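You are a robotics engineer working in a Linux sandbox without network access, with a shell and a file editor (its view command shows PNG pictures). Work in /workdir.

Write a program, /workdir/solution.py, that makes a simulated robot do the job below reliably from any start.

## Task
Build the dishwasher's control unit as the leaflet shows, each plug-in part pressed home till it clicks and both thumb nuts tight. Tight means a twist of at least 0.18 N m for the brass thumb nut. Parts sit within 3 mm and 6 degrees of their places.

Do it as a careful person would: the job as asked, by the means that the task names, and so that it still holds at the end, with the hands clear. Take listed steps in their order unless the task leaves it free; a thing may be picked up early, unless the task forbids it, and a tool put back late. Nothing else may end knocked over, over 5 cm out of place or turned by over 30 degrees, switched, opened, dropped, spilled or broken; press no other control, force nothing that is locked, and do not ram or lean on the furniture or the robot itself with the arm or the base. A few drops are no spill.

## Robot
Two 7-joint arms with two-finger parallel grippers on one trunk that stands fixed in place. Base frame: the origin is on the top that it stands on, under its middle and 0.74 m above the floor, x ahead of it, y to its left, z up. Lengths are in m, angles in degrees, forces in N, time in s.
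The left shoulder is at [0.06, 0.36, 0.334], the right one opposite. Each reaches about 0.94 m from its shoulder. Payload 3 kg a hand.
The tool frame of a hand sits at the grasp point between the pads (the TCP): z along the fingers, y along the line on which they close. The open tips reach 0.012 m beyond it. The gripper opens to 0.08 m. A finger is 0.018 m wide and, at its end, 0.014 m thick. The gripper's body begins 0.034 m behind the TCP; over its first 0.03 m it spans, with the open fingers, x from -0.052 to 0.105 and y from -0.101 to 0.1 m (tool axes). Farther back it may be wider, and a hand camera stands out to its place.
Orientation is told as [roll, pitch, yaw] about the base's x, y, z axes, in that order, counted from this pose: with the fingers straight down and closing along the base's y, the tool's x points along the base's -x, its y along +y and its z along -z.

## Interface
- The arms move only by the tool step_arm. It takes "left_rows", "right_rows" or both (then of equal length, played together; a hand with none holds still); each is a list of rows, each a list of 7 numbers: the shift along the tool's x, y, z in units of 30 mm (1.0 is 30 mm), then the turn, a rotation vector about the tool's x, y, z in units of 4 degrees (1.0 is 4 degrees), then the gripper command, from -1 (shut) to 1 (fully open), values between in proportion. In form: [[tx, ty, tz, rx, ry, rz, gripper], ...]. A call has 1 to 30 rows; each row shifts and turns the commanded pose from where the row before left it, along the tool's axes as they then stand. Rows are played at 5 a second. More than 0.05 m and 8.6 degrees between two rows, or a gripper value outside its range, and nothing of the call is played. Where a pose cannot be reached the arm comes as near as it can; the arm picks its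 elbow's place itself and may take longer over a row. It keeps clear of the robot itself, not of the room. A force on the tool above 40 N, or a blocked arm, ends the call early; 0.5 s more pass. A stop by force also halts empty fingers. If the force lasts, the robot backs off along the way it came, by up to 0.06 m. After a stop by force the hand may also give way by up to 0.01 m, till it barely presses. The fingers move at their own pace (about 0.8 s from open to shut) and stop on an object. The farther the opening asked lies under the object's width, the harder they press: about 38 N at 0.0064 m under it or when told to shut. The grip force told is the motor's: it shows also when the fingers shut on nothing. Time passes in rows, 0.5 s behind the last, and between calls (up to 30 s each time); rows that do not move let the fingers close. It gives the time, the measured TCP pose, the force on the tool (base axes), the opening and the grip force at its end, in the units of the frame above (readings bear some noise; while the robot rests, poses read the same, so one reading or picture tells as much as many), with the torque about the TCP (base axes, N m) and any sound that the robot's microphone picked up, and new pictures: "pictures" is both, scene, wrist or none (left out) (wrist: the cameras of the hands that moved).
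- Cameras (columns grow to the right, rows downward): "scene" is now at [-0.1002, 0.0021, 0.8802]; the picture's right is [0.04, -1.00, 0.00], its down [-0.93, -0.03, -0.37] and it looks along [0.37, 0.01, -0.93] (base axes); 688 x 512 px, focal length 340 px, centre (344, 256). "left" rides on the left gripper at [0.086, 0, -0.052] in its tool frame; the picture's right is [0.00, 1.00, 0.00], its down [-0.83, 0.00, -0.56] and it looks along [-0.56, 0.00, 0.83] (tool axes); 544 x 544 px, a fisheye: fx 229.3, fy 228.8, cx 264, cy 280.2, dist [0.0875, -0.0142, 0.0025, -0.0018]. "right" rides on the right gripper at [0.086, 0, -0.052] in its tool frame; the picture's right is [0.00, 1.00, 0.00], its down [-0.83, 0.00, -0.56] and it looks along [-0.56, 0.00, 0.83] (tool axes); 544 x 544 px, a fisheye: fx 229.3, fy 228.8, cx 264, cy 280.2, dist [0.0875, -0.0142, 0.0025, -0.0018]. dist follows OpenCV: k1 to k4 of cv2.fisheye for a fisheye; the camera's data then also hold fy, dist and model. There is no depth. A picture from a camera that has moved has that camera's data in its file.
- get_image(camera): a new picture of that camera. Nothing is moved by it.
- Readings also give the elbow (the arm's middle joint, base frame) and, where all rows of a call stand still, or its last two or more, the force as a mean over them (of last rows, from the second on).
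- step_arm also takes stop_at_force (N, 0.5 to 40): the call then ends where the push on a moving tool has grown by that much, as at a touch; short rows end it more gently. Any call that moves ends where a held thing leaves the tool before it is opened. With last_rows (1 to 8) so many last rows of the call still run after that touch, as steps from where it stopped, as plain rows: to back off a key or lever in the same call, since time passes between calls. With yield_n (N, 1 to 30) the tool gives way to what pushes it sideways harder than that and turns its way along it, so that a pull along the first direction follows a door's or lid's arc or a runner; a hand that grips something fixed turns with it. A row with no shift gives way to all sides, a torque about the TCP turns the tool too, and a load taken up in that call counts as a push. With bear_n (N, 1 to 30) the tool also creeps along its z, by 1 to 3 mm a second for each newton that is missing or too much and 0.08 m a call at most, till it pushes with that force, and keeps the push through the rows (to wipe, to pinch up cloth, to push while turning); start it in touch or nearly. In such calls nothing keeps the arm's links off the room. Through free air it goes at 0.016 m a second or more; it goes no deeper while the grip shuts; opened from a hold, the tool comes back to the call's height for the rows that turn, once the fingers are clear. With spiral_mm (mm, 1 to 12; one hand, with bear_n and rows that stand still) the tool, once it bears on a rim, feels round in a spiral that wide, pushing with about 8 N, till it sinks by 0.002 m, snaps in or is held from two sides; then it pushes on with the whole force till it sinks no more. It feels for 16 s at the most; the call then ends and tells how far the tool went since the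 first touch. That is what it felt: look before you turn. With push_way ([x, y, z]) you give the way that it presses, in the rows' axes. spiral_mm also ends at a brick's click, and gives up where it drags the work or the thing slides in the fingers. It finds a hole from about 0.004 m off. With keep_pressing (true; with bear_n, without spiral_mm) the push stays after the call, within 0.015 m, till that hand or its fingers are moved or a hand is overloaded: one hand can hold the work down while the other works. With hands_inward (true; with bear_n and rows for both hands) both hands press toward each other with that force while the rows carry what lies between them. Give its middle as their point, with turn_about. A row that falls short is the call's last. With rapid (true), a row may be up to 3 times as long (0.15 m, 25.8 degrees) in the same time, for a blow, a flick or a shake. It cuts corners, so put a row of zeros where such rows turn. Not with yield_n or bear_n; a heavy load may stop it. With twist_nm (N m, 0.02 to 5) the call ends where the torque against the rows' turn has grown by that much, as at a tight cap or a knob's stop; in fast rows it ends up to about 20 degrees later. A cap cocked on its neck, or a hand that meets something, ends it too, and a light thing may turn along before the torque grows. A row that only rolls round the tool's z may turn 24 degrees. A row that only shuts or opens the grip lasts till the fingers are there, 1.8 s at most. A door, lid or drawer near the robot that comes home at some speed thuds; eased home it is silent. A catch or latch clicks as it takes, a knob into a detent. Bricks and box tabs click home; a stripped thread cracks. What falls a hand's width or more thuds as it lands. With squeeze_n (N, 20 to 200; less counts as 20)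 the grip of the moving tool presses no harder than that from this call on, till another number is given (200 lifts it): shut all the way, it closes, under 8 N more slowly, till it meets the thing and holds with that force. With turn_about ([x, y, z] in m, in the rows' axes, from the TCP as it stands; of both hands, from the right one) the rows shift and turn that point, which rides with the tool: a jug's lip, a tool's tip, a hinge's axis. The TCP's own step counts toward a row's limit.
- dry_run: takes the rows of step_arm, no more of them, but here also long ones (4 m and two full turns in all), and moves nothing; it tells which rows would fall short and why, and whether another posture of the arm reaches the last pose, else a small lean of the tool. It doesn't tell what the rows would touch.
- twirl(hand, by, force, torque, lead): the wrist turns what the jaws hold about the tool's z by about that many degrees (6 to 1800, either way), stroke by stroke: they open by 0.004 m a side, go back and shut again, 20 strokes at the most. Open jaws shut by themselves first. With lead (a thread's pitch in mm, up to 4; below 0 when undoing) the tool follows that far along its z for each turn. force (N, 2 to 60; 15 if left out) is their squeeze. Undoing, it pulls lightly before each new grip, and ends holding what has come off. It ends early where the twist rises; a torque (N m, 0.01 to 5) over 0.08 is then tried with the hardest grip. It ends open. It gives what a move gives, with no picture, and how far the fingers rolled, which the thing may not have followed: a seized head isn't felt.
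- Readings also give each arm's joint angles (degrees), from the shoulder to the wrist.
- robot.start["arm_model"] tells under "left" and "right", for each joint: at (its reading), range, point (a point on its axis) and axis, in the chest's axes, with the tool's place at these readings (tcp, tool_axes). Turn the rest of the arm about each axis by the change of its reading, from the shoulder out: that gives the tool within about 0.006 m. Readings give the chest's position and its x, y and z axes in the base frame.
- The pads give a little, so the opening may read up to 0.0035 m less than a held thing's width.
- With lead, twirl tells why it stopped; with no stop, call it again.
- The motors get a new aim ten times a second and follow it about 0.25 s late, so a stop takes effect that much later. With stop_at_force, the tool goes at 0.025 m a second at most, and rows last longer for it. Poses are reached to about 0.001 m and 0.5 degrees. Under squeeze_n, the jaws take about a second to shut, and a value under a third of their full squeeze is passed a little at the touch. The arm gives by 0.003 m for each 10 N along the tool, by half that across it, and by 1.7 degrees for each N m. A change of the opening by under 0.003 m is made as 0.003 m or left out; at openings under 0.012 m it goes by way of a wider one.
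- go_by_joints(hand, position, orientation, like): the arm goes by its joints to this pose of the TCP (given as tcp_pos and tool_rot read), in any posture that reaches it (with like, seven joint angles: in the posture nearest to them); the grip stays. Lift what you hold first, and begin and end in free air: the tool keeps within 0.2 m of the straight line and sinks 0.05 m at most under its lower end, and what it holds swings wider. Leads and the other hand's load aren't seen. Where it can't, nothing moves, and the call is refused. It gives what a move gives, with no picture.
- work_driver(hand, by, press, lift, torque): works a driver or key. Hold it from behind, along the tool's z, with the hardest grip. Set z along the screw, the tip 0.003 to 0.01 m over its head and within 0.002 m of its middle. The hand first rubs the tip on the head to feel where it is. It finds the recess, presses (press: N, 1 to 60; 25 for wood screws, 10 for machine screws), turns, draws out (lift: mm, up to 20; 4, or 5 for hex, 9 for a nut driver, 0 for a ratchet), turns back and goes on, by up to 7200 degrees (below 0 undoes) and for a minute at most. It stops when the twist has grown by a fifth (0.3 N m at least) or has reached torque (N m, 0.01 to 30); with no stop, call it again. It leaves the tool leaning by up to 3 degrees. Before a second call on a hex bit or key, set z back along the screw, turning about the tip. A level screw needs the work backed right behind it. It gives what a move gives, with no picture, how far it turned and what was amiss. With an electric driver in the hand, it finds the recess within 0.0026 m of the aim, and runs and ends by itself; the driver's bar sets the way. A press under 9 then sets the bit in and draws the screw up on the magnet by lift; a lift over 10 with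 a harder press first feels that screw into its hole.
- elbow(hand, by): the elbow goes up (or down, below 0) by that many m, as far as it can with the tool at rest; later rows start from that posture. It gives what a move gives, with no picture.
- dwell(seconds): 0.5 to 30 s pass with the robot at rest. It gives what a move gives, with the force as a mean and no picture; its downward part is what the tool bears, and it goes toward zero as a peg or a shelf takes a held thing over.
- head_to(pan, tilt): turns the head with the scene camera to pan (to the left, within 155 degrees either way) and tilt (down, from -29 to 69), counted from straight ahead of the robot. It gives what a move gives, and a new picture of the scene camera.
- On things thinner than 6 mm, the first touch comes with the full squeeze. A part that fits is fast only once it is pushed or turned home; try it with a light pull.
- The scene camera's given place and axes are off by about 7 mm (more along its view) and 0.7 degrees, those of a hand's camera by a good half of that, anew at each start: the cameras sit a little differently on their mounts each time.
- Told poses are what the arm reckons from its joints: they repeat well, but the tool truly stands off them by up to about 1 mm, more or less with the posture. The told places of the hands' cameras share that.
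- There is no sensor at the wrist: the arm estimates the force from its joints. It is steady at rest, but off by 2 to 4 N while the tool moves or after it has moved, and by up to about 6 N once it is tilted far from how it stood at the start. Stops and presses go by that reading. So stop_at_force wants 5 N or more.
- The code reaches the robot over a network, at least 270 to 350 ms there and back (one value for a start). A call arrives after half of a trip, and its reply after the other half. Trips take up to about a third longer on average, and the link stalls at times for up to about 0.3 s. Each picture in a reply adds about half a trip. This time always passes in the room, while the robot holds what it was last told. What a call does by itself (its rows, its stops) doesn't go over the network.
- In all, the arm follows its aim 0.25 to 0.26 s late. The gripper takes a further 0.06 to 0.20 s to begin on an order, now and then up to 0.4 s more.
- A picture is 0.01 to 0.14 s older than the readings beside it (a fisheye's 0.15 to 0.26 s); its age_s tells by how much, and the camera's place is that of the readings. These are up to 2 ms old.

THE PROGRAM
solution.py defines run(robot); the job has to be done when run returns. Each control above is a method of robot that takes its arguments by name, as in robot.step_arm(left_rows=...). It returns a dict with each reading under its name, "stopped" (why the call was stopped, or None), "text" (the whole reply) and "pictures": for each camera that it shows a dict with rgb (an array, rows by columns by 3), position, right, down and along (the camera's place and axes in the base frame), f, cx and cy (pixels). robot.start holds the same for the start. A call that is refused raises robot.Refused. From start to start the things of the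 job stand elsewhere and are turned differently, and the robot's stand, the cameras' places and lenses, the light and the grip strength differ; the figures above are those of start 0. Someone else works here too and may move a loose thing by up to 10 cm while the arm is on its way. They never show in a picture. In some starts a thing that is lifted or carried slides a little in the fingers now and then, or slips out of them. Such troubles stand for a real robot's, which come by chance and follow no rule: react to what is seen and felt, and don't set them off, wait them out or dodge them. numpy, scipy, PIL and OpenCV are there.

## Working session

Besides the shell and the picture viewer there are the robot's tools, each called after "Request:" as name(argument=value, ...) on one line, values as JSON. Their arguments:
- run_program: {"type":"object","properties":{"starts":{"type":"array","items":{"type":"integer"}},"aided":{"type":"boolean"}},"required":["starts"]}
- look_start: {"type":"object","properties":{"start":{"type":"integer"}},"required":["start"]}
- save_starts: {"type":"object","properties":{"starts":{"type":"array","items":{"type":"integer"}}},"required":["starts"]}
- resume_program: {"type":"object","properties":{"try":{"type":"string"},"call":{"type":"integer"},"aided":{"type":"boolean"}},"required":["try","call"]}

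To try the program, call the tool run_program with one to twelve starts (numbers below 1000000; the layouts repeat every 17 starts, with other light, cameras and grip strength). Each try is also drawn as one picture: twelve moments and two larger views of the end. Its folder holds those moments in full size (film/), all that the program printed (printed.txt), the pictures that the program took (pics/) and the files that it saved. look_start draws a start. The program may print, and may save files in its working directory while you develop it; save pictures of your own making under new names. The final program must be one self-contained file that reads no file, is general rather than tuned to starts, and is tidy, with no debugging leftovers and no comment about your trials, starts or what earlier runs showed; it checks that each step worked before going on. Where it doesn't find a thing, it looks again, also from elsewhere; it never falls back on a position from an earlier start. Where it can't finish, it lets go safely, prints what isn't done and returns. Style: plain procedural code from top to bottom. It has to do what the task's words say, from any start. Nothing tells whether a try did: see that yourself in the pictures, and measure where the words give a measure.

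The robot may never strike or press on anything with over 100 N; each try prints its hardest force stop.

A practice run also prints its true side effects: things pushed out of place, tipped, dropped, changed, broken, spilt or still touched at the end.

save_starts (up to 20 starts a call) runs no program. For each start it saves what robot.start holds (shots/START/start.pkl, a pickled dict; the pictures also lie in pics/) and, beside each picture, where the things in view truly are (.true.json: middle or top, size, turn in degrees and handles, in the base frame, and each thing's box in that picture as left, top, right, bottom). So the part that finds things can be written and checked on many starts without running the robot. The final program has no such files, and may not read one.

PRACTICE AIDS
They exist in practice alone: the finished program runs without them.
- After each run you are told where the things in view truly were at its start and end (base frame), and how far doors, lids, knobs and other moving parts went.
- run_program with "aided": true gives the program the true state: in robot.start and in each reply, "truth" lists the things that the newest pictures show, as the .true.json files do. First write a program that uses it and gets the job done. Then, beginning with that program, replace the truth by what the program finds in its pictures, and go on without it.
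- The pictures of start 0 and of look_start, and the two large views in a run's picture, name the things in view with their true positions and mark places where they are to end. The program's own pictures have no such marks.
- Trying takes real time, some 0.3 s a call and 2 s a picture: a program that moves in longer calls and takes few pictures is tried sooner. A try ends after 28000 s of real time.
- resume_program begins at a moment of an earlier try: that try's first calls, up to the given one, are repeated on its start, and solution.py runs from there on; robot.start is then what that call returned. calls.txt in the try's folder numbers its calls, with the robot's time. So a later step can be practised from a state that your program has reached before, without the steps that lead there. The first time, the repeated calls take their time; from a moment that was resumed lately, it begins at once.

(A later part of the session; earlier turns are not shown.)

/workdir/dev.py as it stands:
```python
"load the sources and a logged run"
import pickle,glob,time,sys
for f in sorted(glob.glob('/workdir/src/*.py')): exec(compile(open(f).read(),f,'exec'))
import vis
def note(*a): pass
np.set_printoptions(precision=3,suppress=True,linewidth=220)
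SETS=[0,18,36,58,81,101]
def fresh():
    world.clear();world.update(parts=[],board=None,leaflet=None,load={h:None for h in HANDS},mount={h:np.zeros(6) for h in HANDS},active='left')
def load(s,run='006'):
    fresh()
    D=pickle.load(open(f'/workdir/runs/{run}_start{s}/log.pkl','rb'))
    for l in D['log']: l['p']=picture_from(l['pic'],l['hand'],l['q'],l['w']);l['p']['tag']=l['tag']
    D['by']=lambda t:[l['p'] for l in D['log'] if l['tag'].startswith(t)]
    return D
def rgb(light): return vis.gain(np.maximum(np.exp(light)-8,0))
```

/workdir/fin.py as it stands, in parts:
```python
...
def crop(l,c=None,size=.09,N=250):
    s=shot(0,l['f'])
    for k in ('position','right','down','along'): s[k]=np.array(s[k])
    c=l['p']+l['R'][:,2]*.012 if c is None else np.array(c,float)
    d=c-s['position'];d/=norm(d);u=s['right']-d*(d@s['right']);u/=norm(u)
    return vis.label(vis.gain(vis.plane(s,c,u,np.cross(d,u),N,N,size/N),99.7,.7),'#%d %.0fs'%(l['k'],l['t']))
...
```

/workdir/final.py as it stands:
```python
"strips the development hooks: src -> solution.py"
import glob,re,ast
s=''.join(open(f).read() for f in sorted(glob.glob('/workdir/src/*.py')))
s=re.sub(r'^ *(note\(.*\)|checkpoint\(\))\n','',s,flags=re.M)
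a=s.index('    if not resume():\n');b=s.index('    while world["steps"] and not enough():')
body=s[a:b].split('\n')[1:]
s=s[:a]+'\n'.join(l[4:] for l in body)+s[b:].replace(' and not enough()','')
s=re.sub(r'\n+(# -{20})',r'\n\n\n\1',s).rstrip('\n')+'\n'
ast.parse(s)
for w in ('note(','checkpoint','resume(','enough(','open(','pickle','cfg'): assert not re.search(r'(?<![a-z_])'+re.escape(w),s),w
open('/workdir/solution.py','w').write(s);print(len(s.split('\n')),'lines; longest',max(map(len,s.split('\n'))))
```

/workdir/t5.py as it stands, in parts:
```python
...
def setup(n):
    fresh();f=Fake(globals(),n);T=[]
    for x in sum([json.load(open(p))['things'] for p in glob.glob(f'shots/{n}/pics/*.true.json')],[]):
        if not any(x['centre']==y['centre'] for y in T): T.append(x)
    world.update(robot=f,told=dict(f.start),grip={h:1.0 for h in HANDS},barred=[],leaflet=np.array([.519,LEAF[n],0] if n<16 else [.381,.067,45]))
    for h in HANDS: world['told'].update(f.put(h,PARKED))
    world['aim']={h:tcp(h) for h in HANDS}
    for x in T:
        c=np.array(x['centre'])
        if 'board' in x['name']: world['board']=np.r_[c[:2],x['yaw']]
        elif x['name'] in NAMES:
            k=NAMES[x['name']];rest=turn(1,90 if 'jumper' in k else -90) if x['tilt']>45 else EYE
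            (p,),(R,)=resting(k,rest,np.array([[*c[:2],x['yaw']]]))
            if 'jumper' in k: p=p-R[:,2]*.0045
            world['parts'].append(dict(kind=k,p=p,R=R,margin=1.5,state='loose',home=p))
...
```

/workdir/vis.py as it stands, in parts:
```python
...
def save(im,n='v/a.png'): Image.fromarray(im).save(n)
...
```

```bash
cd /workdir; export OMP_NUM_THREADS=1; sed -i "s/    world\['aim'\]={h:tcp(h) for h in HANDS}/    world['aim']={h:tcp(h) for h in HANDS};world.update(in_air=dict(world['aim']),random=np.random.default_rng(1),bumps=0,empty=[])/" t5.py; (timeout 170 python3 t5.py 0 5 > o1.txt 2>&1 &) ; timeout 170 python3 t5.py 16 2 > o2.txt 2>&1; sleep 5; cat o1.txt o2.txt | cut -c1-560
```

```text
0 52 s buz:lF1.5 | cap:rT1.5 lF0.7 | pro:lT3.4 lF0.3 | sma:lT6.1 lF5.1 | sma:rT5.5 rF3.5 | sma:lT3.0 lF1.6 | hea:rF4.6 | yel:lM5.1 lT3.7 rF1.0 | red:rM0.9 rT8.1 rF0.9 | blu:lT3.5 lF2.0 | whi:lM0.7 lT3.0 rF1.6 | spa:lM3.6 rF2.5 | spa:lF0.8 | gua:rF0.6 | thu:rF3.9
5 74 s buz:lF1.5 | cap:lM1.2 lT2.0 lF0.4 | pro:lT4.4 lF0.5 | sma:rT4.2 rF4.7 | sma:rM2.5 lT3.1 rF4.3 | sma:rM1.6 lT2.5 rF1.6 | hea:lF4.2 | yel:lM6.3 rT3.4 rF0.6 | red:rM1.0 rT3.0 rF0.6 | blu:lM0.9 rT4.1 rF1.5 | whi:lM3.7 lT4.5 lF2.7 | spa:rM3.4 rF1.2 | gua:rF0.3 | thu:lM0.6 rF1.3 | thu:lF1.0
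16 84 s buz:rM1.2 lF2.0 | cap:rT1.3 lF0.8 | pro:rM6.6 rT2.1 lF2.2 | sma:rM5.4!a rT1.8 rF3.9 | sma:rT3.6 lF3.7 | sma:rT5.0 lF0.9 | hea:rM8.3 rF3.4 | yel:rM4.4 rT3.9 rF0.6 | red:rT3.0 lF1.9 | blu:rM1.6 rT3.0 rF1.5 | whi:lM8.6 rT3.6 lF2.5 | spa:lM5.1!a lF1.1 | spa:lM4.1!a rF1.1 | gua:lF1.2 | thu:lF0.5
2 70 s buz:lM1.4 rF2.4 | cap:rT1.2 rF0.8 | pro:rM0.7 rT3.8 lF1.1 | sma:rM2.8 rT4.1 rF6.2 | sma:lT3.8 lF3.9 | sma:rM5.3 rT3.1 lF1.5 | hea:rF4.5 | yel:rT3.2 lF1.1 | red:lT4.5 lF1.3 | blu:lM0.7 lT4.4 lF1.3 | whi:lM5.2 lT3.1 lF1.3 | spa:rF1.6 | spa:lF0.5 | gua:rF0.8 | thu:rF1.2
```

```bash
cd /workdir; python3 final.py; cp solution.py final_c.py; rm -rf src_028; cp -r src src_028
```

```text
2235 lines; longest 120
```

Request:
run_program(starts=[98,66,56,48,55,59,61,86,91,92,118])

```text
start 98: the program ran to its end; ended at 2548 s after 1051 calls; force stops 0; side effects: none; picture: runs/028_start98/film.png
truly, at the start (base frame, m): control board chassis middle [0.283, -0.045, 0.042], turned -91.0 degrees; spacer post middle [0.288, 0.18, 0.026], turned -110.0 degrees; spacer post middle [0.25, 0.345, 0.026], turned 6.0 degrees; splash guard middle [0.465, -0.02, 0.012], turned -89.0 degrees; small relay middle [0.358, 0.194, 0.01], turned 129.0 degrees; small relay middle [0.249, 0.254, 0.01], turned 166.0 degrees; small relay middle [0.046, 0.074, 0.01], turned 27.0 degrees; heater relay middle [0.342, 0.264, 0.016], turned 120.0 degrees; red fuse plug middle [0.384, -0.242, 0.007], turned 126.0 degrees; yellow fuse plug middle [0.121, -0.161, 0.007], turned -40.0 degrees; white jumper middle [0.235, -0.258, 0.008], turned 24.0 degrees; blue jumper middle [0.316, -0.234, 0.008], turned -3.0 degrees; program module middle [0.177, 0.137, 0.008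], turned -71.0 degrees; capacitor can middle [0.439, -0.335, 0.014], turned 80.0 degrees; round buzzer middle [0.082, -0.254, 0.01], turned 92.0 degrees; brass thumb nut middle [0.257, -0.4, 0.007], turned 67.0 degrees
truly, at the end (base frame, m): control board chassis middle [0.282, -0.045, 0.042], turned -91.0 degrees; spacer post middle [0.285, 0.081, 0.038], turned -130.0 degrees; spacer post middle [0.279, -0.171, 0.038], turned -49.0 degrees; splash guard middle [0.309, -0.047, 0.076], turned -104.0 degrees; small relay middle [0.284, 0.031, 0.026], turned 89.0 degrees; small relay middle [0.282, -0.065, 0.026], turned -91.0 degrees; small relay middle [0.283, -0.017, 0.027], turned 88.0 degrees; heater relay middle [0.281, -0.123, 0.028], turned -90.0 degrees; red fuse plug middle [0.234, 0.036, 0.025], turned 89.0 degrees; yellow fuse plug middle [0.233, -0.008, 0.025], turned 88.0 degrees; white jumper middle [0.232, -0.07, 0.028], turned -91.0 degrees; blue jumper middle [0.231, -0.118, 0.028], turned 89.0 degrees; program module middle [0.33, -0.134, 0.028], turned 88.0 degrees; capacitor can middle [0.335, -0.028, 0.034], turned -1.0 degrees; round buzzer middle [0.334, -0.082, 0.022], turned -8.0 degrees; brass thumb nut middle [0.285, 0.081, 0.074], turned -127.0 degrees
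The buzzer isn't where it was; looking for it.
Fitted the buzzer at 314 s.
Fitted the capacitor at 396 s.
Fitted the program module at 522 s.
Fitted the small relay at 618 s.
Fitted the small relay at 761 s.
Fitted the small relay at 883 s.
Fitted the heater relay at 923 s.
Fitted the yellow fuse at 1040 s.
Fitted the red fuse at 1120 s.
Fitted the blue jumper at 1258 s.
Fitted the white jumper at 1386 s.
Fitted the spacer at 1427 s.
Fitted the spacer at 1501 s.
The guard slipped out of the fingers; looking for it.
The guard didn't get to its place; putting it aside for another try.
The guard didn't get to its place; putting it aside for another try.
The guard didn't get to its place; putting it aside for another try.
The guard didn't get to its place; putting it aside for another try.
The guard didn't get to its place; putting it aside for another try.
Fitted the guard at 1900 s.
The thumb nut didn't get to its place; putting it aside for another try.
Fitted the thumb nut at 2275 s.
Fitted the thumb nut at 2541 s.
All parts are fitted.

start 66: the program ran to its end; ended at 1622 s after 631 calls; force stops 0; side effects: none; picture: runs/028_start66/film.png
truly, at the start (base frame, m): control board chassis middle [0.321, -0.001, 0.042], turned -89.0 degrees; spacer post middle [0.153, 0.199, 0.026], turned 119.0 degrees; spacer post middle [0.399, 0.403, 0.026], turned 140.0 degrees; splash guard middle [0.465, -0.02, 0.012], turned -89.0 degrees; small relay middle [0.306, 0.302, 0.01], turned -169.0 degrees; small relay middle [0.395, 0.188, 0.01], turned 70.0 degrees; small relay middle [0.273, 0.361, 0.01], turned 111.0 degrees; heater relay middle [0.176, 0.068, 0.016], turned 122.0 degrees; red fuse plug middle [0.35, -0.305, 0.007], turned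 -116.0 degrees; yellow fuse plug middle [0.16, -0.138, 0.007], turned 144.0 degrees; white jumper middle [0.204, -0.187, 0.008], turned -13.0 degrees; blue jumper middle [0.402, -0.239, 0.008], turned 71.0 degrees; program module middle [0.474, 0.287, 0.008], turned 179.0 degrees; capacitor can middle [0.128, -0.042, 0.014], turned -157.0 degrees; round buzzer middle [0.246, -0.332, 0.01], turned -157.0 degrees; brass thumb nut middle [0.315, -0.187, 0.007], turned -72.0 degrees
truly, at the end (base frame, m): control board chassis middle [0.319, 0.0, 0.042], turned -90.0 degrees; spacer post middle [0.318, 0.125, 0.038], turned 100.0 degrees; spacer post middle [0.319, -0.127, 0.038], turned 102.0 degrees; splash guard middle [0.32, 0.0, 0.076], turned -90.0 degrees; small relay middle [0.319, 0.028, 0.026], turned 91.0 degrees; small relay middle [0.319, 0.076, 0.026], turned -89.0 degrees; small relay middle [0.319, -0.02, 0.026], turned -89.0 degrees; heater relay middle [0.319, -0.078, 0.028], turned -90.0 degrees; red fuse plug middle [0.269, 0.079, 0.026], turned 90.0 degrees; yellow fuse plug middle [0.269, 0.035, 0.025], turned 90.0 degrees; white jumper middle [0.269, -0.027, 0.028], turned 90.0 degrees; blue jumper middle [0.269, -0.075, 0.028], turned 90.0 degrees; program module middle [0.369, -0.088, 0.028], turned -90.0 degrees; capacitor can middle [0.371, 0.018, 0.034], turned 52.0 degrees; round buzzer middle [0.371, -0.036, 0.022], turned -127.0 degrees; brass thumb nut middle [0.319, 0.126, 0.074], turned -8.0 degrees
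Fitted the buzzer at 206 s.
The capacitor isn't where it was; looking for it.
Fitted the capacitor at 308 s.
Fitted the program module at 386 s.
Fitted the small relay at 498 s.
Fitted the small relay at 578 s.
Fitted the small relay at 651 s.
Fitted the heater relay at 693 s.
Fitted the yellow fuse at 781 s.
Fitted the red fuse at 857 s.
Fitted the blue jumper at 936 s.
Fitted the white jumper at 1019 s.
Fitted the spacer at 1088 s.
Fitted the spacer at 1127 s.
Fitted the guard at 1155 s.
Fitted the thumb nut at 1401 s.
Fitted the thumb nut at 1615 s.
All parts are fitted.

start 56: the program ran to its end; ended at 2017 s after 766 calls; force stops 0; side effects: none; picture: runs/028_start56/film.png
truly, at the start (base frame, m): control board chassis middle [0.305, 0.08, 0.042], turned -90.0 degrees; spacer post middle [0.084, 0.217, 0.026], turned 12.0 degrees; splash guard middle [0.465, 0.08, 0.012], turned -89.0 degrees; small relay middle [0.35, 0.308, 0.01], turned 151.0 degrees; small relay middle [0.287, 0.309, 0.01], turned -45.0 degrees; small relay middle [0.156, 0.163, 0.01], turned -81.0 degrees; heater relay middle [0.454, 0.387, 0.016], turned 146.0 degrees; red fuse plug middle [0.124, 0.1, 0.007], turned -77.0 degrees; yellow fuse plug middle [0.055, -0.219, 0.007], turned 106.0 degrees; white jumper middle [0.255, -0.341, 0.008], turned -174.0 degrees; blue jumper middle [0.404, -0.099, 0.008], turned 134.0 degrees; program module middle [0.387, 0.397, 0.008], turned -44.0 degrees; capacitor can middle [0.235, -0.235, 0.014], turned -2.0 degrees; round buzzer middle [0.149, -0.058, 0.01], turned -101.0 degrees; brass thumb nut middle [0.306, -0.237, 0.007], turned -128.0 degrees; brass thumb nut middle [0.371, -0.297, 0.007], turned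 -149.0 degrees
truly, at the end (base frame, m): control board chassis middle [0.305, 0.084, 0.042], turned -90.0 degrees; spacer post middle [0.306, -0.042, 0.038], turned -103.0 degrees; splash guard middle [0.305, 0.085, 0.076], turned -89.0 degrees; small relay middle [0.304, 0.112, 0.026], turned -90.0 degrees; small relay middle [0.305, 0.16, 0.027], turned 90.0 degrees; small relay middle [0.305, 0.064, 0.026], turned 90.0 degrees; heater relay middle [0.305, 0.006, 0.028], turned -89.0 degrees; red fuse plug middle [0.254, 0.163, 0.025], turned 91.0 degrees; yellow fuse plug middle [0.254, 0.119, 0.025], turned 91.0 degrees; white jumper middle [0.255, 0.057, 0.028], turned -90.0 degrees; blue jumper middle [0.255, 0.009, 0.028], turned -90.0 degrees; program module middle [0.355, -0.004, 0.028], turned 91.0 degrees; capacitor can middle [0.356, 0.102, 0.034], turned 23.0 degrees; round buzzer middle [0.357, 0.048, 0.022], turned -72.0 degrees; brass thumb nut middle [0.304, 0.21, 0.074], turned -85.0 degrees; brass thumb nut middle [0.306, -0.042, 0.074], turned -132.0 degrees
Fitted the buzzer at 165 s.
Fitted the capacitor at 295 s.
Fitted the program module at 384 s.
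Fitted the small relay at 594 s.
Fitted the small relay at 703 s.
Fitted the small relay at 772 s.
Fitted the heater relay at 815 s.
Fitted the yellow fuse at 936 s.
Fitted the red fuse at 1069 s.
Fitted the blue jumper at 1206 s.
Fitted the white jumper at 1321 s.
Fitted the spacer at 1409 s.
Fitted the spacer at 1484 s.
Fitted the guard at 1512 s.
Fitted the thumb nut at 1782 s.
Fitted the thumb nut at 2011 s.
All parts are fitted.

start 48: the program ran to its end; ended at 1948 s after 770 calls; force stops 0; side effects: none; picture: runs/028_start48/film.png
truly, at the start (base frame, m): control board chassis middle [0.305, -0.07, 0.042], turned -90.0 degrees; spacer post middle [0.191, 0.1, 0.026], turned -74.0 degrees; spacer post middle [0.339, 0.218, 0.026], turned 107.0 degrees; splash guard middle [0.456, -0.099, 0.012], turned -88.0 degrees; small relay middle [0.131, 0.205, 0.01], turned 87.0 degrees; small relay middle [0.123, 0.078, 0.01], turned -28.0 degrees; small relay middle [0.507, 0.253, 0.01], turned 103.0 degrees; heater relay middle [0.093, -0.065, 0.016], turned 45.0 degrees; red fuse plug middle [0.321, -0.272, 0.007], turned 10.0 degrees; yellow fuse plug middle [0.108, -0.129, 0.007], turned -94.0 degrees; white jumper middle [0.134, -0.006, 0.008], turned 120.0 degrees; blue jumper middle [0.175, -0.075, 0.008], turned -41.0 degrees; program module middle [0.247, 0.369, 0.008], turned -12.0 degrees; capacitor can middle [0.301, -0.362, 0.014], turned 100.0 degrees; round buzzer middle [0.373, -0.383, 0.01], turned 158.0 degrees; brass thumb nut middle [0.441, -0.282, 0.007], turned -91.0 degrees
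truly, at the end (base frame, m): control board chassis middle [0.304, -0.055, 0.042], turned -90.0 degrees; spacer post middle [0.304, 0.071, 0.038], turned -90.0 degrees; spacer post middle [0.304, -0.181, 0.038], turned -149.0 degrees; splash guard middle [0.305, -0.055, 0.076], turned -90.0 degrees; small relay middle [0.304, -0.027, 0.026], turned 90.0 degrees; small relay middle [0.304, 0.021, 0.026], turned 90.0 degrees; small relay middle [0.304, -0.075, 0.026], turned -90.0 degrees; heater relay middle [0.304, -0.133, 0.028], turned -89.0 degrees; red fuse plug middle [0.254, 0.025, 0.025], turned -90.0 degrees; yellow fuse plug middle [0.254, -0.019, 0.025], turned 88.0 degrees; white jumper middle [0.254, -0.08, 0.028], turned -91.0 degrees; blue jumper middle [0.254, -0.129, 0.028], turned -90.0 degrees; program module middle [0.354, -0.143, 0.028], turned -90.0 degrees; capacitor can middle [0.356, -0.037, 0.034], turned 15.0 degrees; round buzzer middle [0.356, -0.091, 0.022], turned -88.0 degrees; brass thumb nut middle [0.304, -0.181, 0.074], turned -153.0 degrees
Fitted the buzzer at 198 s.
Fitted the capacitor at 306 s.
Fitted the program module at 458 s.
Fitted the small relay at 598 s.
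Fitted the small relay at 686 s.
Fitted the small relay at 798 s.
Fitted the heater relay at 832 s.
Fitted the yellow fuse at 961 s.
Fitted the red fuse at 1093 s.
Fitted the blue jumper at 1198 s.
Fitted the white jumper at 1325 s.
Fitted the spacer at 1373 s.
Fitted the spacer at 1421 s.
Fitted the guard at 1449 s.
Fitted the thumb nut at 1713 s.
Fitted the thumb nut at 1942 s.
All parts are fitted.

start 55: the program ran to its end; ended at 1848 s after 722 calls; force stops 0; side effects: none; picture: runs/028_start55/film.png
truly, at the start (base frame, m): control board chassis middle [0.305, 0.08, 0.042], turned -90.0 degrees; spacer post middle [0.223, 0.498, 0.026], turned -111.0 degrees; spacer post middle [0.162, 0.15, 0.026], turned 37.0 degrees; splash guard middle [0.452, 0.056, 0.012], turned -90.0 degrees; small relay middle [0.303, 0.321, 0.01], turned 7.0 degrees; small relay middle [0.403, 0.392, 0.01], turned 90.0 degrees; small relay middle [0.325, 0.413, 0.01], turned -134.0 degrees; heater relay middle [0.463, 0.262, 0.016], turned 80.0 degrees; red fuse plug middle [0.181, -0.091, 0.007], turned 47.0 degrees; yellow fuse plug middle [0.373, -0.184, 0.007], turned 83.0 degrees; white jumper middle [0.147, -0.227, 0.008], turned -49.0 degrees; blue jumper middle [0.232, -0.143, 0.008], turned 4.0 degrees; program module middle [0.193, 0.271, 0.008], turned 147.0 degrees; capacitor can middle [0.123, -0.002, 0.014], turned -6.0 degrees; round buzzer middle [0.323, -0.207, 0.01], turned 46.0 degrees; brass thumb nut middle [0.131, 0.088, 0.007], turned 128.0 degrees
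truly, at the end (base frame, m): control board chassis middle [0.3, 0.077, 0.042], turned -90.0 degrees; spacer post middle [0.299, -0.049, 0.038], turned 163.0 degrees; spacer post middle [0.3, 0.203, 0.038], turned 37.0 degrees; splash guard middle [0.3, 0.078, 0.076], turned -90.0 degrees; small relay middle [0.3, 0.153, 0.026], turned 88.0 degrees; small relay middle [0.3, 0.105, 0.026], turned 91.0 degrees; small relay middle [0.3, 0.057, 0.026], turned 90.0 degrees; heater relay middle [0.3, -0.001, 0.028], turned 90.0 degrees; red fuse plug middle [0.25, 0.157, 0.025], turned -90.0 degrees; yellow fuse plug middle [0.25, 0.113, 0.025], turned 90.0 degrees; white jumper middle [0.25, 0.051, 0.028], turned 90.0 degrees; blue jumper middle [0.25, 0.003, 0.028], turned -90.0 degrees; program module middle [0.35, -0.011, 0.029], turned -89.0 degrees; capacitor can middle [0.352, 0.095, 0.034], turned -14.0 degrees; round buzzer middle [0.352, 0.041, 0.022], turned 62.0 degrees; brass thumb nut middle [0.3, 0.203, 0.074], turned 93.0 degrees
Fitted the buzzer at 179 s.
Fitted the capacitor at 306 s.
Fitted the program module at 429 s.
Fitted the small relay at 564 s.
Fitted the small relay at 662 s.
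Fitted the small relay at 752 s.
Fitted the heater relay at 789 s.
Fitted the yellow fuse at 871 s.
Fitted the red fuse at 966 s.
Fitted the blue jumper at 1087 s.
Fitted the white jumper at 1216 s.
Fitted the spacer at 1262 s.
Fitted the spacer at 1336 s.
Fitted the guard at 1382 s.
Fitted the thumb nut at 1610 s.
Fitted the thumb nut at 1842 s.
All parts are fitted.

start 59: the program ran to its end; ended at 1877 s after 754 calls; force stops 0; side effects: none; picture: runs/028_start59/film.png
truly, at the start (base frame, m): control board chassis middle [0.308, -0.044, 0.042], turned -88.0 degrees; spacer post middle [0.125, 0.097, 0.026], turned -134.0 degrees; spacer post middle [0.473, 0.219, 0.026], turned 120.0 degrees; splash guard middle [0.465, -0.02, 0.012], turned -89.0 degrees; small relay middle [0.42, 0.325, 0.01], turned 79.0 degrees; small relay middle [0.264, 0.363, 0.01], turned 48.0 degrees; small relay middle [0.242, 0.251, 0.01], turned 168.0 degrees; heater relay middle [0.222, 0.138, 0.016], turned 68.0 degrees; red fuse plug middle [0.19, -0.247, 0.007], turned 90.0 degrees; yellow fuse plug middle [0.435, -0.341, 0.007], turned -20.0 degrees; white jumper middle [0.374, -0.29, 0.008], turned 25.0 degrees; blue jumper middle [0.172, -0.119, 0.008], turned 157.0 degrees; program module middle [0.325, 0.214, 0.008], turned -53.0 degrees; capacitor can middle [0.081, -0.218, 0.014], turned 78.0 degrees; round buzzer middle [0.166, -0.33, 0.01], turned 161.0 degrees; brass thumb nut middle [0.316, -0.275, 0.007], turned 57.0 degrees
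truly, at the end (base frame, m): control board chassis middle [0.305, -0.041, 0.042], turned -88.0 degrees; spacer post middle [0.3, 0.084, 0.038], turned -171.0 degrees; spacer post middle [0.309, -0.167, 0.038], turned 99.0 degrees; splash guard middle [0.305, -0.042, 0.076], turned -88.0 degrees; small relay middle [0.304, -0.013, 0.026], turned -88.0 degrees; small relay middle [0.306, -0.061, 0.026], turned -88.0 degrees; small relay middle [0.303, 0.035, 0.026], turned 92.0 degrees; heater relay middle [0.308, -0.119, 0.028], turned 92.0 degrees; red fuse plug middle [0.252, 0.037, 0.025], turned 92.0 degrees; yellow fuse plug middle [0.254, -0.007, 0.025], turned 92.0 degrees; white jumper middle [0.256, -0.069, 0.028], turned -88.0 degrees; blue jumper middle [0.258, -0.117, 0.028], turned 92.0 degrees; program module middle [0.358, -0.127, 0.028], turned -88.0 degrees; capacitor can middle [0.357, -0.023, 0.035], turned 15.0 degrees; round buzzer middle [0.358, -0.075, 0.022], turned 105.0 degrees; brass thumb nut middle [0.309, -0.167, 0.074], turned 35.0 degrees
Fitted the buzzer at 232 s.
Fitted the capacitor at 361 s.
Fitted the program module at 443 s.
Fitted the small relay at 530 s.
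The small relay slipped out of the fingers; looking for it.
Fitted the small relay at 716 s.
Fitted the small relay at 824 s.
Fitted the heater relay at 860 s.
Fitted the yellow fuse at 980 s.
The red fuse slipped out of the fingers; looking for it.
Fitted the red fuse at 1141 s.
Fitted the blue jumper at 1240 s.
Fitted the white jumper at 1323 s.
Fitted the spacer at 1362 s.
Fitted the spacer at 1399 s.
Fitted the guard at 1426 s.
Fitted the thumb nut at 1654 s.
Fitted the thumb nut at 1870 s.
All parts are fitted.

start 61: the program ran to its end; ended at 2270 s after 885 calls; force stops 0; side effects: none; picture: runs/028_start61/film.png
truly, at the start (base frame, m): control board chassis middle [0.3, 0.003, 0.042], turned -85.0 degrees; spacer post middle [0.312, 0.387, 0.026], turned 44.0 degrees; spacer post middle [0.303, 0.279, 0.026], turned 176.0 degrees; splash guard middle [0.456, -0.018, 0.012], turned -90.0 degrees; small relay middle [0.138, 0.096, 0.01], turned -170.0 degrees; small relay middle [0.36, 0.384, 0.01], turned 11.0 degrees; small relay middle [0.122, 0.027, 0.01], turned 85.0 degrees; heater relay middle [0.32, 0.214, 0.016], turned 97.0 degrees; red fuse plug middle [0.304, -0.217, 0.007], turned 129.0 degrees; yellow fuse plug middle [0.352, -0.495, 0.007], turned -41.0 degrees; white jumper middle [0.244, -0.404, 0.008], turned 64.0 degrees; blue jumper middle [0.13, -0.08, 0.008], turned -53.0 degrees; program module middle [0.467, 0.255, 0.008], turned -40.0 degrees; capacitor can middle [0.403, -0.207, 0.014], turned 13.0 degrees; round buzzer middle [0.465, -0.245, 0.01], turned 17.0 degrees; brass thumb nut middle [0.498, -0.347, 0.007], turned 119.0 degrees
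truly, at the end (base frame, m): control board chassis middle [0.3, 0.001, 0.042], turned -86.0 degrees; spacer post middle [0.31, -0.124, 0.038], turned -39.0 degrees; spacer post middle [0.291, 0.127, 0.038], turned -177.0 degrees; splash guard middle [0.3, 0.001, 0.076], turned -86.0 degrees; small relay middle [0.295, 0.077, 0.026], turned -86.0 degrees; small relay middle [0.302, -0.019, 0.026], turned -86.0 degrees; small relay middle [0.298, 0.029, 0.026], turned 96.0 degrees; heater relay middle [0.306, -0.076, 0.028], turned -86.0 degrees; red fuse plug middle [0.244, 0.077, 0.025], turned -85.0 degrees; yellow fuse plug middle [0.248, 0.034, 0.025], turned -85.0 degrees; white jumper middle [0.252, -0.028, 0.028], turned 94.0 degrees; blue jumper middle [0.256, -0.076, 0.028], turned 94.0 degrees; program module middle [0.357, -0.083, 0.028], turned -86.0 degrees; capacitor can middle [0.351, 0.024, 0.034], turned -26.0 degrees; round buzzer middle [0.355, -0.031, 0.022], turned 51.0 degrees; brass thumb nut middle [0.31, -0.124, 0.074], turned 153.0 degrees
Fitted the buzzer at 177 s.
The capacitor slipped out of the fingers; looking for it.
Fitted the capacitor at 348 s.
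The program module slipped out of the fingers; looking for it.
The program module slipped out of the fingers; looking for it.
Fitted the program module at 564 s.
Fitted the small relay at 722 s.
The small relay slipped out of the fingers; looking for it.
Fitted the small relay at 949 s.
Fitted the small relay at 1072 s.
The heater relay slipped out of the fingers; looking for it.
Fitted the heater relay at 1227 s.
Fitted the yellow fuse at 1349 s.
Fitted the red fuse at 1435 s.
Fitted the blue jumper at 1520 s.
Fitted the white jumper at 1610 s.
Fitted the spacer at 1658 s.
Fitted the spacer at 1732 s.
Fitted the guard at 1759 s.
Fitted the thumb nut at 2038 s.
Fitted the thumb nut at 2263 s.
All parts are fitted.

start 86: the program ran to its end; ended at 2919 s after 1293 calls; force stops 0; side effects: none; picture: runs/028_start86/film.png
truly, at the start (base frame, m): control board chassis middle [0.298, -0.002, 0.042], turned 96.0 degrees; spacer post middle [0.349, 0.237, 0.026], turned 155.0 degrees; spacer post middle [0.423, 0.27, 0.026], turned -23.0 degrees; splash guard middle [0.46, -0.026, 0.012], turned -91.0 degrees; small relay middle [0.467, 0.191, 0.01], turned -78.0 degrees; small relay middle [0.168, -0.024, 0.01], turned 96.0 degrees; heater relay middle [0.082, 0.182, 0.016], turned -86.0 degrees; red fuse plug middle [0.177, -0.3, 0.007], turned 29.0 degrees; yellow fuse plug middle [0.415, -0.311, 0.007], turned -62.0 degrees; white jumper middle [0.212, -0.221, 0.008], turned 68.0 degrees; blue jumper middle [0.362, -0.291, 0.008], turned 122.0 degrees; program module middle [0.391, 0.19, 0.008], turned 83.0 degrees; capacitor can middle [0.227, -0.485, 0.014], turned -58.0 degrees; round buzzer middle [0.457, -0.373, 0.01], turned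 -11.0 degrees; brass thumb nut middle [0.402, -0.223, 0.007], turned 164.0 degrees; brass thumb nut middle [0.494, -0.272, 0.007], turned -80.0 degrees
truly, at the end (base frame, m): control board chassis middle [0.296, -0.002, 0.042], turned 95.0 degrees; spacer post middle [0.307, -0.128, 0.038], turned -179.0 degrees; spacer post middle [0.285, 0.123, 0.038], turned -7.0 degrees; splash guard middle [0.296, -0.001, 0.076], turned -85.0 degrees; small relay middle [0.299, -0.03, 0.026], turned -85.0 degrees; small relay middle [0.303, -0.078, 0.026], turned -85.0 degrees; small relay middle [0.294, 0.018, 0.026], turned 97.0 degrees; heater relay middle [0.289, 0.076, 0.028], turned -85.0 degrees; red fuse plug middle [0.353, -0.078, 0.025], turned 96.0 degrees; yellow fuse plug middle [0.349, -0.034, 0.025], turned 95.0 degrees; white jumper middle [0.344, 0.028, 0.028], turned 95.0 degrees; blue jumper middle [0.339, 0.076, 0.028], turned 95.0 degrees; program module middle [0.238, 0.081, 0.028], turned -85.0 degrees; capacitor can middle [0.247, -0.026, 0.035], turned 36.0 degrees; round buzzer middle [0.241, 0.029, 0.022], turned 84.0 degrees; brass thumb nut middle [0.308, -0.128, 0.074], turned 123.0 degrees
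Fitted the buzzer at 174 s.
The capacitor slipped out of the fingers; looking for it.
The capacitor slipped out of the fingers; looking for it.
The capacitor isn't where it was; looking for it.
Fitted the capacitor at 556 s.
The program module slipped out of the fingers; looking for it.
The program module slipped out of the fingers; looking for it.
Fitted the program module at 842 s.
Fitted the small relay at 1112 s.
Fitted the small relay at 1194 s.
Fitted the small relay at 1278 s.
Fitted the heater relay at 1359 s.
Fitted the yellow fuse at 1439 s.
Fitted the red fuse at 1635 s.
Fitted the blue jumper at 1715 s.
Fitted the white jumper at 1832 s.
The spacer isn't where it was; looking for it.
Fitted the spacer at 1889 s.
Fitted the spacer at 1921 s.
Fitted the guard at 1951 s.
Fitted the thumb nut at 2191 s.
The thumb nut slipped out of the fingers; looking for it.
Stopped: a thumb nut can't be found.
Not done: thumb nut

start 91: the program ran to its end; ended at 1947 s after 744 calls; force stops 0; side effects: none; picture: runs/028_start91/film.png
truly, at the start (base frame, m): control board chassis middle [0.241, 0.156, 0.042], turned 2.0 degrees; spacer post middle [0.171, 0.354, 0.026], turned -166.0 degrees; spacer post middle [0.358, 0.398, 0.026], turned 82.0 degrees; splash guard middle [0.465, 0.0, 0.012], turned -91.0 degrees; small relay middle [0.461, 0.188, 0.01], turned 92.0 degrees; small relay middle [0.433, 0.306, 0.01], turned -120.0 degrees; small relay middle [0.37, 0.505, 0.01], turned -29.0 degrees; heater relay middle [0.296, 0.394, 0.016], turned -92.0 degrees; red fuse plug middle [0.32, -0.35, 0.007], turned 179.0 degrees; yellow fuse plug middle [0.223, -0.168, 0.007], turned -14.0 degrees; white jumper middle [0.252, -0.28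, 0.008], turned 109.0 degrees; blue jumper middle [0.194, -0.067, 0.008], turned -42.0 degrees; program module middle [0.501, 0.362, 0.008], turned 94.0 degrees; capacitor can middle [0.17, -0.274, 0.014], turned -59.0 degrees; round buzzer middle [0.316, -0.001, 0.01], turned 51.0 degrees; brass thumb nut middle [0.296, -0.123, 0.007], turned 134.0 degrees
truly, at the end (base frame, m): control board chassis middle [0.241, 0.155, 0.042], turned 1.0 degrees; spacer post middle [0.115, 0.151, 0.038], turned -149.0 degrees; spacer post middle [0.367, 0.158, 0.038], turned 83.0 degrees; splash guard middle [0.24, 0.155, 0.076], turned 2.0 degrees; small relay middle [0.165, 0.152, 0.026], turned -178.0 degrees; small relay middle [0.213, 0.154, 0.026], turned 1.0 degrees; small relay middle [0.261, 0.155, 0.026], turned 2.0 degrees; heater relay middle [0.319, 0.157, 0.028], turned -178.0 degrees; red fuse plug middle [0.162, 0.103, 0.025], turned 2.0 degrees; yellow fuse plug middle [0.206, 0.104, 0.025], turned 2.0 degrees; white jumper middle [0.268, 0.105, 0.028], turned 1.0 degrees; blue jumper middle [0.316, 0.107, 0.028], turned 2.0 degrees; program module middle [0.327, 0.207, 0.028], turned 1.0 degrees; capacitor can middle [0.222, 0.206, 0.034], turned -26.0 degrees; round buzzer middle [0.275, 0.208, 0.022], turned 46.0 degrees; brass thumb nut middle [0.115, 0.151, 0.074], turned 177.0 degrees
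Fitted the buzzer at 194 s.
Fitted the capacitor at 318 s.
Fitted the program module at 445 s.
Fitted the small relay at 554 s.
The small relay slipped out of the fingers; looking for it.
Fitted the small relay at 752 s.
Fitted the small relay at 836 s.
Fitted the heater relay at 922 s.
Fitted the yellow fuse at 1023 s.
Fitted the red fuse at 1113 s.
Fitted the blue jumper at 1186 s.
Fitted the white jumper at 1264 s.
Fitted the spacer at 1398 s.
Fitted the spacer at 1442 s.
Fitted the guard at 1476 s.
Fitted the thumb nut at 1709 s.
Fitted the thumb nut at 1940 s.
All parts are fitted.

start 92: the program ran to its end; ended at 2480 s after 991 calls; force stops 0; side effects: none; picture: runs/028_start92/film.png
truly, at the start (base frame, m): control board chassis middle [0.18, 0.012, 0.042], turned -78.0 degrees; spacer post middle [0.389, 0.274, 0.026], turned 64.0 degrees; spacer post middle [0.34, 0.322, 0.026], turned 117.0 degrees; splash guard middle [0.448, -0.027, 0.012], turned -92.0 degrees; small relay middle [0.226, 0.229, 0.01], turned -109.0 degrees; small relay middle [0.356, 0.184, 0.01], turned -107.0 degrees; small relay middle [0.445, 0.377, 0.01], turned 81.0 degrees; heater relay middle [0.426, 0.189, 0.016], turned 20.0 degrees; red fuse plug middle [0.337, -0.114, 0.007], turned 33.0 degrees; yellow fuse plug middle [0.339, -0.307, 0.007], turned 172.0 degrees; white jumper middle [0.143, -0.277, 0.008], turned 161.0 degrees; blue jumper middle [0.497, -0.293, 0.008], turned -114.0 degrees; program module middle [0.275, 0.322, 0.008], turned 103.0 degrees; capacitor can middle [0.351, -0.183, 0.014], turned 2.0 degrees; round buzzer middle [0.234, -0.177, 0.01], turned 50.0 degrees; brass thumb nut middle [0.453, -0.402, 0.007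], turned -65.0 degrees
truly, at the end (base frame, m): control board chassis middle [0.181, 0.012, 0.042], turned -78.0 degrees; spacer post middle [0.207, -0.111, 0.038], turned 47.0 degrees; spacer post middle [0.155, 0.135, 0.038], turned 52.0 degrees; splash guard middle [0.181, 0.011, 0.076], turned -78.0 degrees; small relay middle [0.176, 0.039, 0.027], turned 102.0 degrees; small relay middle [0.165, 0.086, 0.026], turned 102.0 degrees; small relay middle [0.185, -0.008, 0.026], turned -78.0 degrees; heater relay middle [0.197, -0.064, 0.028], turned -78.0 degrees; yellow fuse plug middle [0.125, 0.037, 0.026], turned -78.0 degrees; white jumper middle [0.137, -0.024, 0.028], turned -78.0 degrees; blue jumper middle [0.147, -0.071, 0.028], turned -78.0 degrees; program module middle [0.248, -0.064, 0.028], turned -78.0 degrees; capacitor can middle [0.228, 0.04, 0.034], turned -39.0 degrees; round buzzer middle [0.239, -0.013, 0.022], turned 31.0 degrees; brass thumb nut middle [0.155, 0.135, 0.074], turned 66.0 degrees; brass thumb nut middle [0.207, -0.111, 0.074], turned -116.0 degrees
Fitted the buzzer at 166 s.
Fitted the capacitor at 252 s.
The program module slipped out of the fingers; looking for it.
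Fitted the program module at 446 s.
The small relay slipped out of the fingers; looking for it.
The small relay didn't get to its place; putting it aside for another try.
Fitted the small relay at 902 s.
The small relay slipped out of the fingers; looking for it.
The small relay slipped out of the fingers; looking for it.
Fitted the small relay at 1115 s.
Fitted the small relay at 1209 s.
Fitted the heater relay at 1241 s.
Fitted the yellow fuse at 1323 s.
Fitted the red fuse at 1426 s.
Fitted the blue jumper at 1520 s.
Fitted the white jumper at 1646 s.
Fitted the spacer at 1695 s.
Fitted the spacer at 1744 s.
Fitted the guard at 1773 s.
The thumb nut slipped out of the fingers; looking for it.
Fitted the thumb nut at 2043 s.
The thumb nut doesn't take the thread; it will be turned over.
The thumb nut didn't get to its place; putting it aside for another try.
Fitted the thumb nut at 2473 s.
All parts are fitted.

start 118: the program ran to its end; ended at 2754 s after 1128 calls; force stops 1, the hardest at 61 N; side effects: none; picture: runs/028_start118/film.png
truly, at the start (base frame, m): control board chassis middle [0.223, -0.063, 0.042], turned 137.0 degrees; spacer post middle [-0.091, -0.038, 0.026], turned -43.0 degrees; spacer post middle [-0.082, 0.199, 0.026], turned -163.0 degrees; splash guard middle [0.343, 0.032, 0.012], turned -44.0 degrees; small relay middle [0.024, 0.096, 0.01], turned 20.0 degrees; small relay middle [0.001, 0.167, 0.01], turned 143.0 degrees; small relay middle [0.184, 0.186, 0.01], turned 27.0 degrees; heater relay middle [0.073, 0.047, 0.016], turned 29.0 degrees; red fuse plug middle [0.306, -0.322, 0.007], turned -140.0 degrees; yellow fuse plug middle [0.575, -0.101, 0.007], turned -92.0 degrees; white jumper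 middle [0.138, -0.228, 0.008], turned 33.0 degrees; blue jumper middle [0.468, -0.097, 0.008], turned 66.0 degrees; program module middle [0.068, 0.183, 0.008], turned 100.0 degrees; capacitor can middle [0.493, -0.277, 0.014], turned 121.0 degrees; round buzzer middle [0.481, -0.441, 0.01], turned -26.0 degrees; brass thumb nut middle [0.429, -0.199, 0.007], turned 12.0 degrees
truly, at the end (base frame, m): control board chassis middle [0.221, -0.06, 0.042], turned 139.0 degrees; spacer post middle [0.315, -0.144, 0.038], turned 123.0 degrees; spacer post middle [0.126, 0.024, 0.038], turned -98.0 degrees; splash guard middle [0.221, -0.061, 0.076], turned 139.0 degrees; small relay middle [0.242, -0.079, 0.027], turned -41.0 degrees; small relay middle [0.206, -0.047, 0.026], turned -41.0 degrees; small relay middle [0.278, -0.111, 0.026], turned -42.0 degrees; heater relay middle [0.162, -0.009, 0.028], turned -42.0 degrees; red fuse plug middle [0.314, -0.076, 0.025], turned -41.0 degrees; yellow fuse plug middle [0.281, -0.047, 0.025], turned -42.0 degrees; white jumper middle [0.235, -0.006, 0.028], turned -41.0 degrees; blue jumper middle [0.199, 0.026, 0.028], turned 138.0 degrees; program module middle [0.122, -0.039, 0.028], turned -41.0 degrees; capacitor can middle [0.201, -0.111, 0.034], turned -71.0 degrees; round buzzer middle [0.16, -0.075, 0.022], turned -70.0 degrees; brass thumb nut middle [0.315, -0.144, 0.074], turned 9.0 degrees
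Fitted the buzzer at 217 s.
Fitted the capacitor at 317 s.
Fitted the program module at 442 s.
Fitted the small relay at 514 s.
Fitted the small relay at 743 s.
Fitted the small relay at 870 s.
Fitted the heater relay at 1034 s.
The yellow fuse isn't where it was; looking for it.
Fitted the yellow fuse at 1188 s.
Fitted the red fuse at 1280 s.
Fitted the blue jumper at 1382 s.
Fitted the white jumper at 1540 s.
The spacer didn't get to its place; putting it aside for another try.
Fitted the spacer at 2140 s.
Fitted the spacer at 2233 s.
Fitted the guard at 2277 s.
Fitted the thumb nut at 2513 s.
Fitted the thumb nut at 2748 s.
All parts are fitted.
```

```bash
cd /workdir; cmp solution.py final_c.py && echo same; ls runs | grep 028; wc -l solution.py
```

```text
same
028_start118
028_start48
028_start55
028_start56
028_start59
028_start61
028_start66
028_start86
028_start91
028_start92
028_start98
2234 solution.py
```

```bash
cd /workdir; ls runs/028_start66 runs/028_start66/film; python3 -c "
from PIL import Image
import glob
for f in sorted(glob.glob('runs/028_start66/film/*'))+glob.glob('runs/028_start66/*.png'): print(f, Image.open(f).size)
"; for s in 98 66 56 48 55 59 61 86 91 92 118; do echo == $s; tail -n 4 runs/028_start$s/printed.txt; done; grep -n -i -E "start [0-9]|trial|debug|run 0|earlier run" solution.py | head; grep -n -E "open\(|pickle|truth|imwrite" solution.py | head
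```

```text
runs/028_start66:
calls.txt
film
film.png
pics
printed.txt
solution.py

runs/028_start66/film:
00_0s.png
01_48s.png
02_94s.png
03_179s.png
04_249s.png
05_387s.png
06_533s.png
07_779s.png
08_913s.png
09_1127s.png
10_1319s.png
11_1622s.png
runs/028_start66/film/00_0s.png (640, 400)
runs/028_start66/film/01_48s.png (640, 400)
runs/028_start66/film/02_94s.png (640, 400)
runs/028_start66/film/03_179s.png (640, 400)
runs/028_start66/film/04_249s.png (640, 400)
runs/028_start66/film/05_387s.png (640, 400)
runs/028_start66/film/06_533s.png (640, 400)
runs/028_start66/film/07_779s.png (640, 400)
runs/028_start66/film/08_913s.png (640, 400)
runs/028_start66/film/09_1127s.png (640, 400)
runs/028_start66/film/10_1319s.png (640, 400)
runs/028_start66/film/11_1622s.png (640, 400)
runs/028_start66/film.png (1280, 1000)
== 98
The thumb nut didn't get to its place; putting it aside for another try.
Fitted the thumb nut at 2275 s.
Fitted the thumb nut at 2541 s.
All parts are fitted.
== 66
Fitted the guard at 1155 s.
Fitted the thumb nut at 1401 s.
Fitted the thumb nut at 1615 s.
All parts are fitted.
== 56
Fitted the guard at 1512 s.
Fitted the thumb nut at 1782 s.
Fitted the thumb nut at 2011 s.
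All parts are fitted.
== 48
Fitted the guard at 1449 s.
Fitted the thumb nut at 1713 s.
Fitted the thumb nut at 1942 s.
All parts are fitted.
== 55
Fitted the guard at 1382 s.
Fitted the thumb nut at 1610 s.
Fitted the thumb nut at 1842 s.
All parts are fitted.
== 59
Fitted the guard at 1426 s.
Fitted the thumb nut at 1654 s.
Fitted the thumb nut at 1870 s.
All parts are fitted.
== 61
Fitted the guard at 1759 s.
Fitted the thumb nut at 2038 s.
Fitted the thumb nut at 2263 s.
All parts are fitted.
== 86
Fitted the thumb nut at 2191 s.
The thumb nut slipped out of the fingers; looking for it.
Stopped: a thumb nut can't be found.
Not done: thumb nut
== 91
Fitted the guard at 1476 s.
Fitted the thumb nut at 1709 s.
Fitted the thumb nut at 1940 s.
All parts are fitted.
== 92
The thumb nut doesn't take the thread; it will be turned over.
The thumb nut didn't get to its place; putting it aside for another try.
Fitted the thumb nut at 2473 s.
All parts are fitted.
== 118
Fitted the guard at 2277 s.
Fitted the thumb nut at 2513 s.
Fitted the thumb nut at 2748 s.
All parts are fitted.
517:        if is_roomy(q) and is_open(chain[-1], q):
521:            if is_open(q, nearest[-1]):
546:        if last and not is_open(nodes[chain[-2]], nodes[last]):
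558:    def is_open(qa, qb):
570:    if not low and is_open(start, goal):
```

```bash
cd /workdir; python3 -c "
from PIL import Image, ImageDraw
ss=[66,56,48,55,59,61,86,91,92,118]
for k,grp in enumerate([ss[:4],ss[4:7],ss[7:]]):
    W=Image.new('RGB',(1280,400*len(grp)))
    for i,s in enumerate(grp):
        im=Image.open(f'runs/028_start{s}/film.png').convert('RGB').crop((0,600,1280,1000))
        ImageDraw.Draw(im).text((600,380),f'START {s}',fill=(255,0,0))
        W.paste(im,(0,400*i))
    W.save(f'v/end{k}.png')
"
```

```text
(no output)
```

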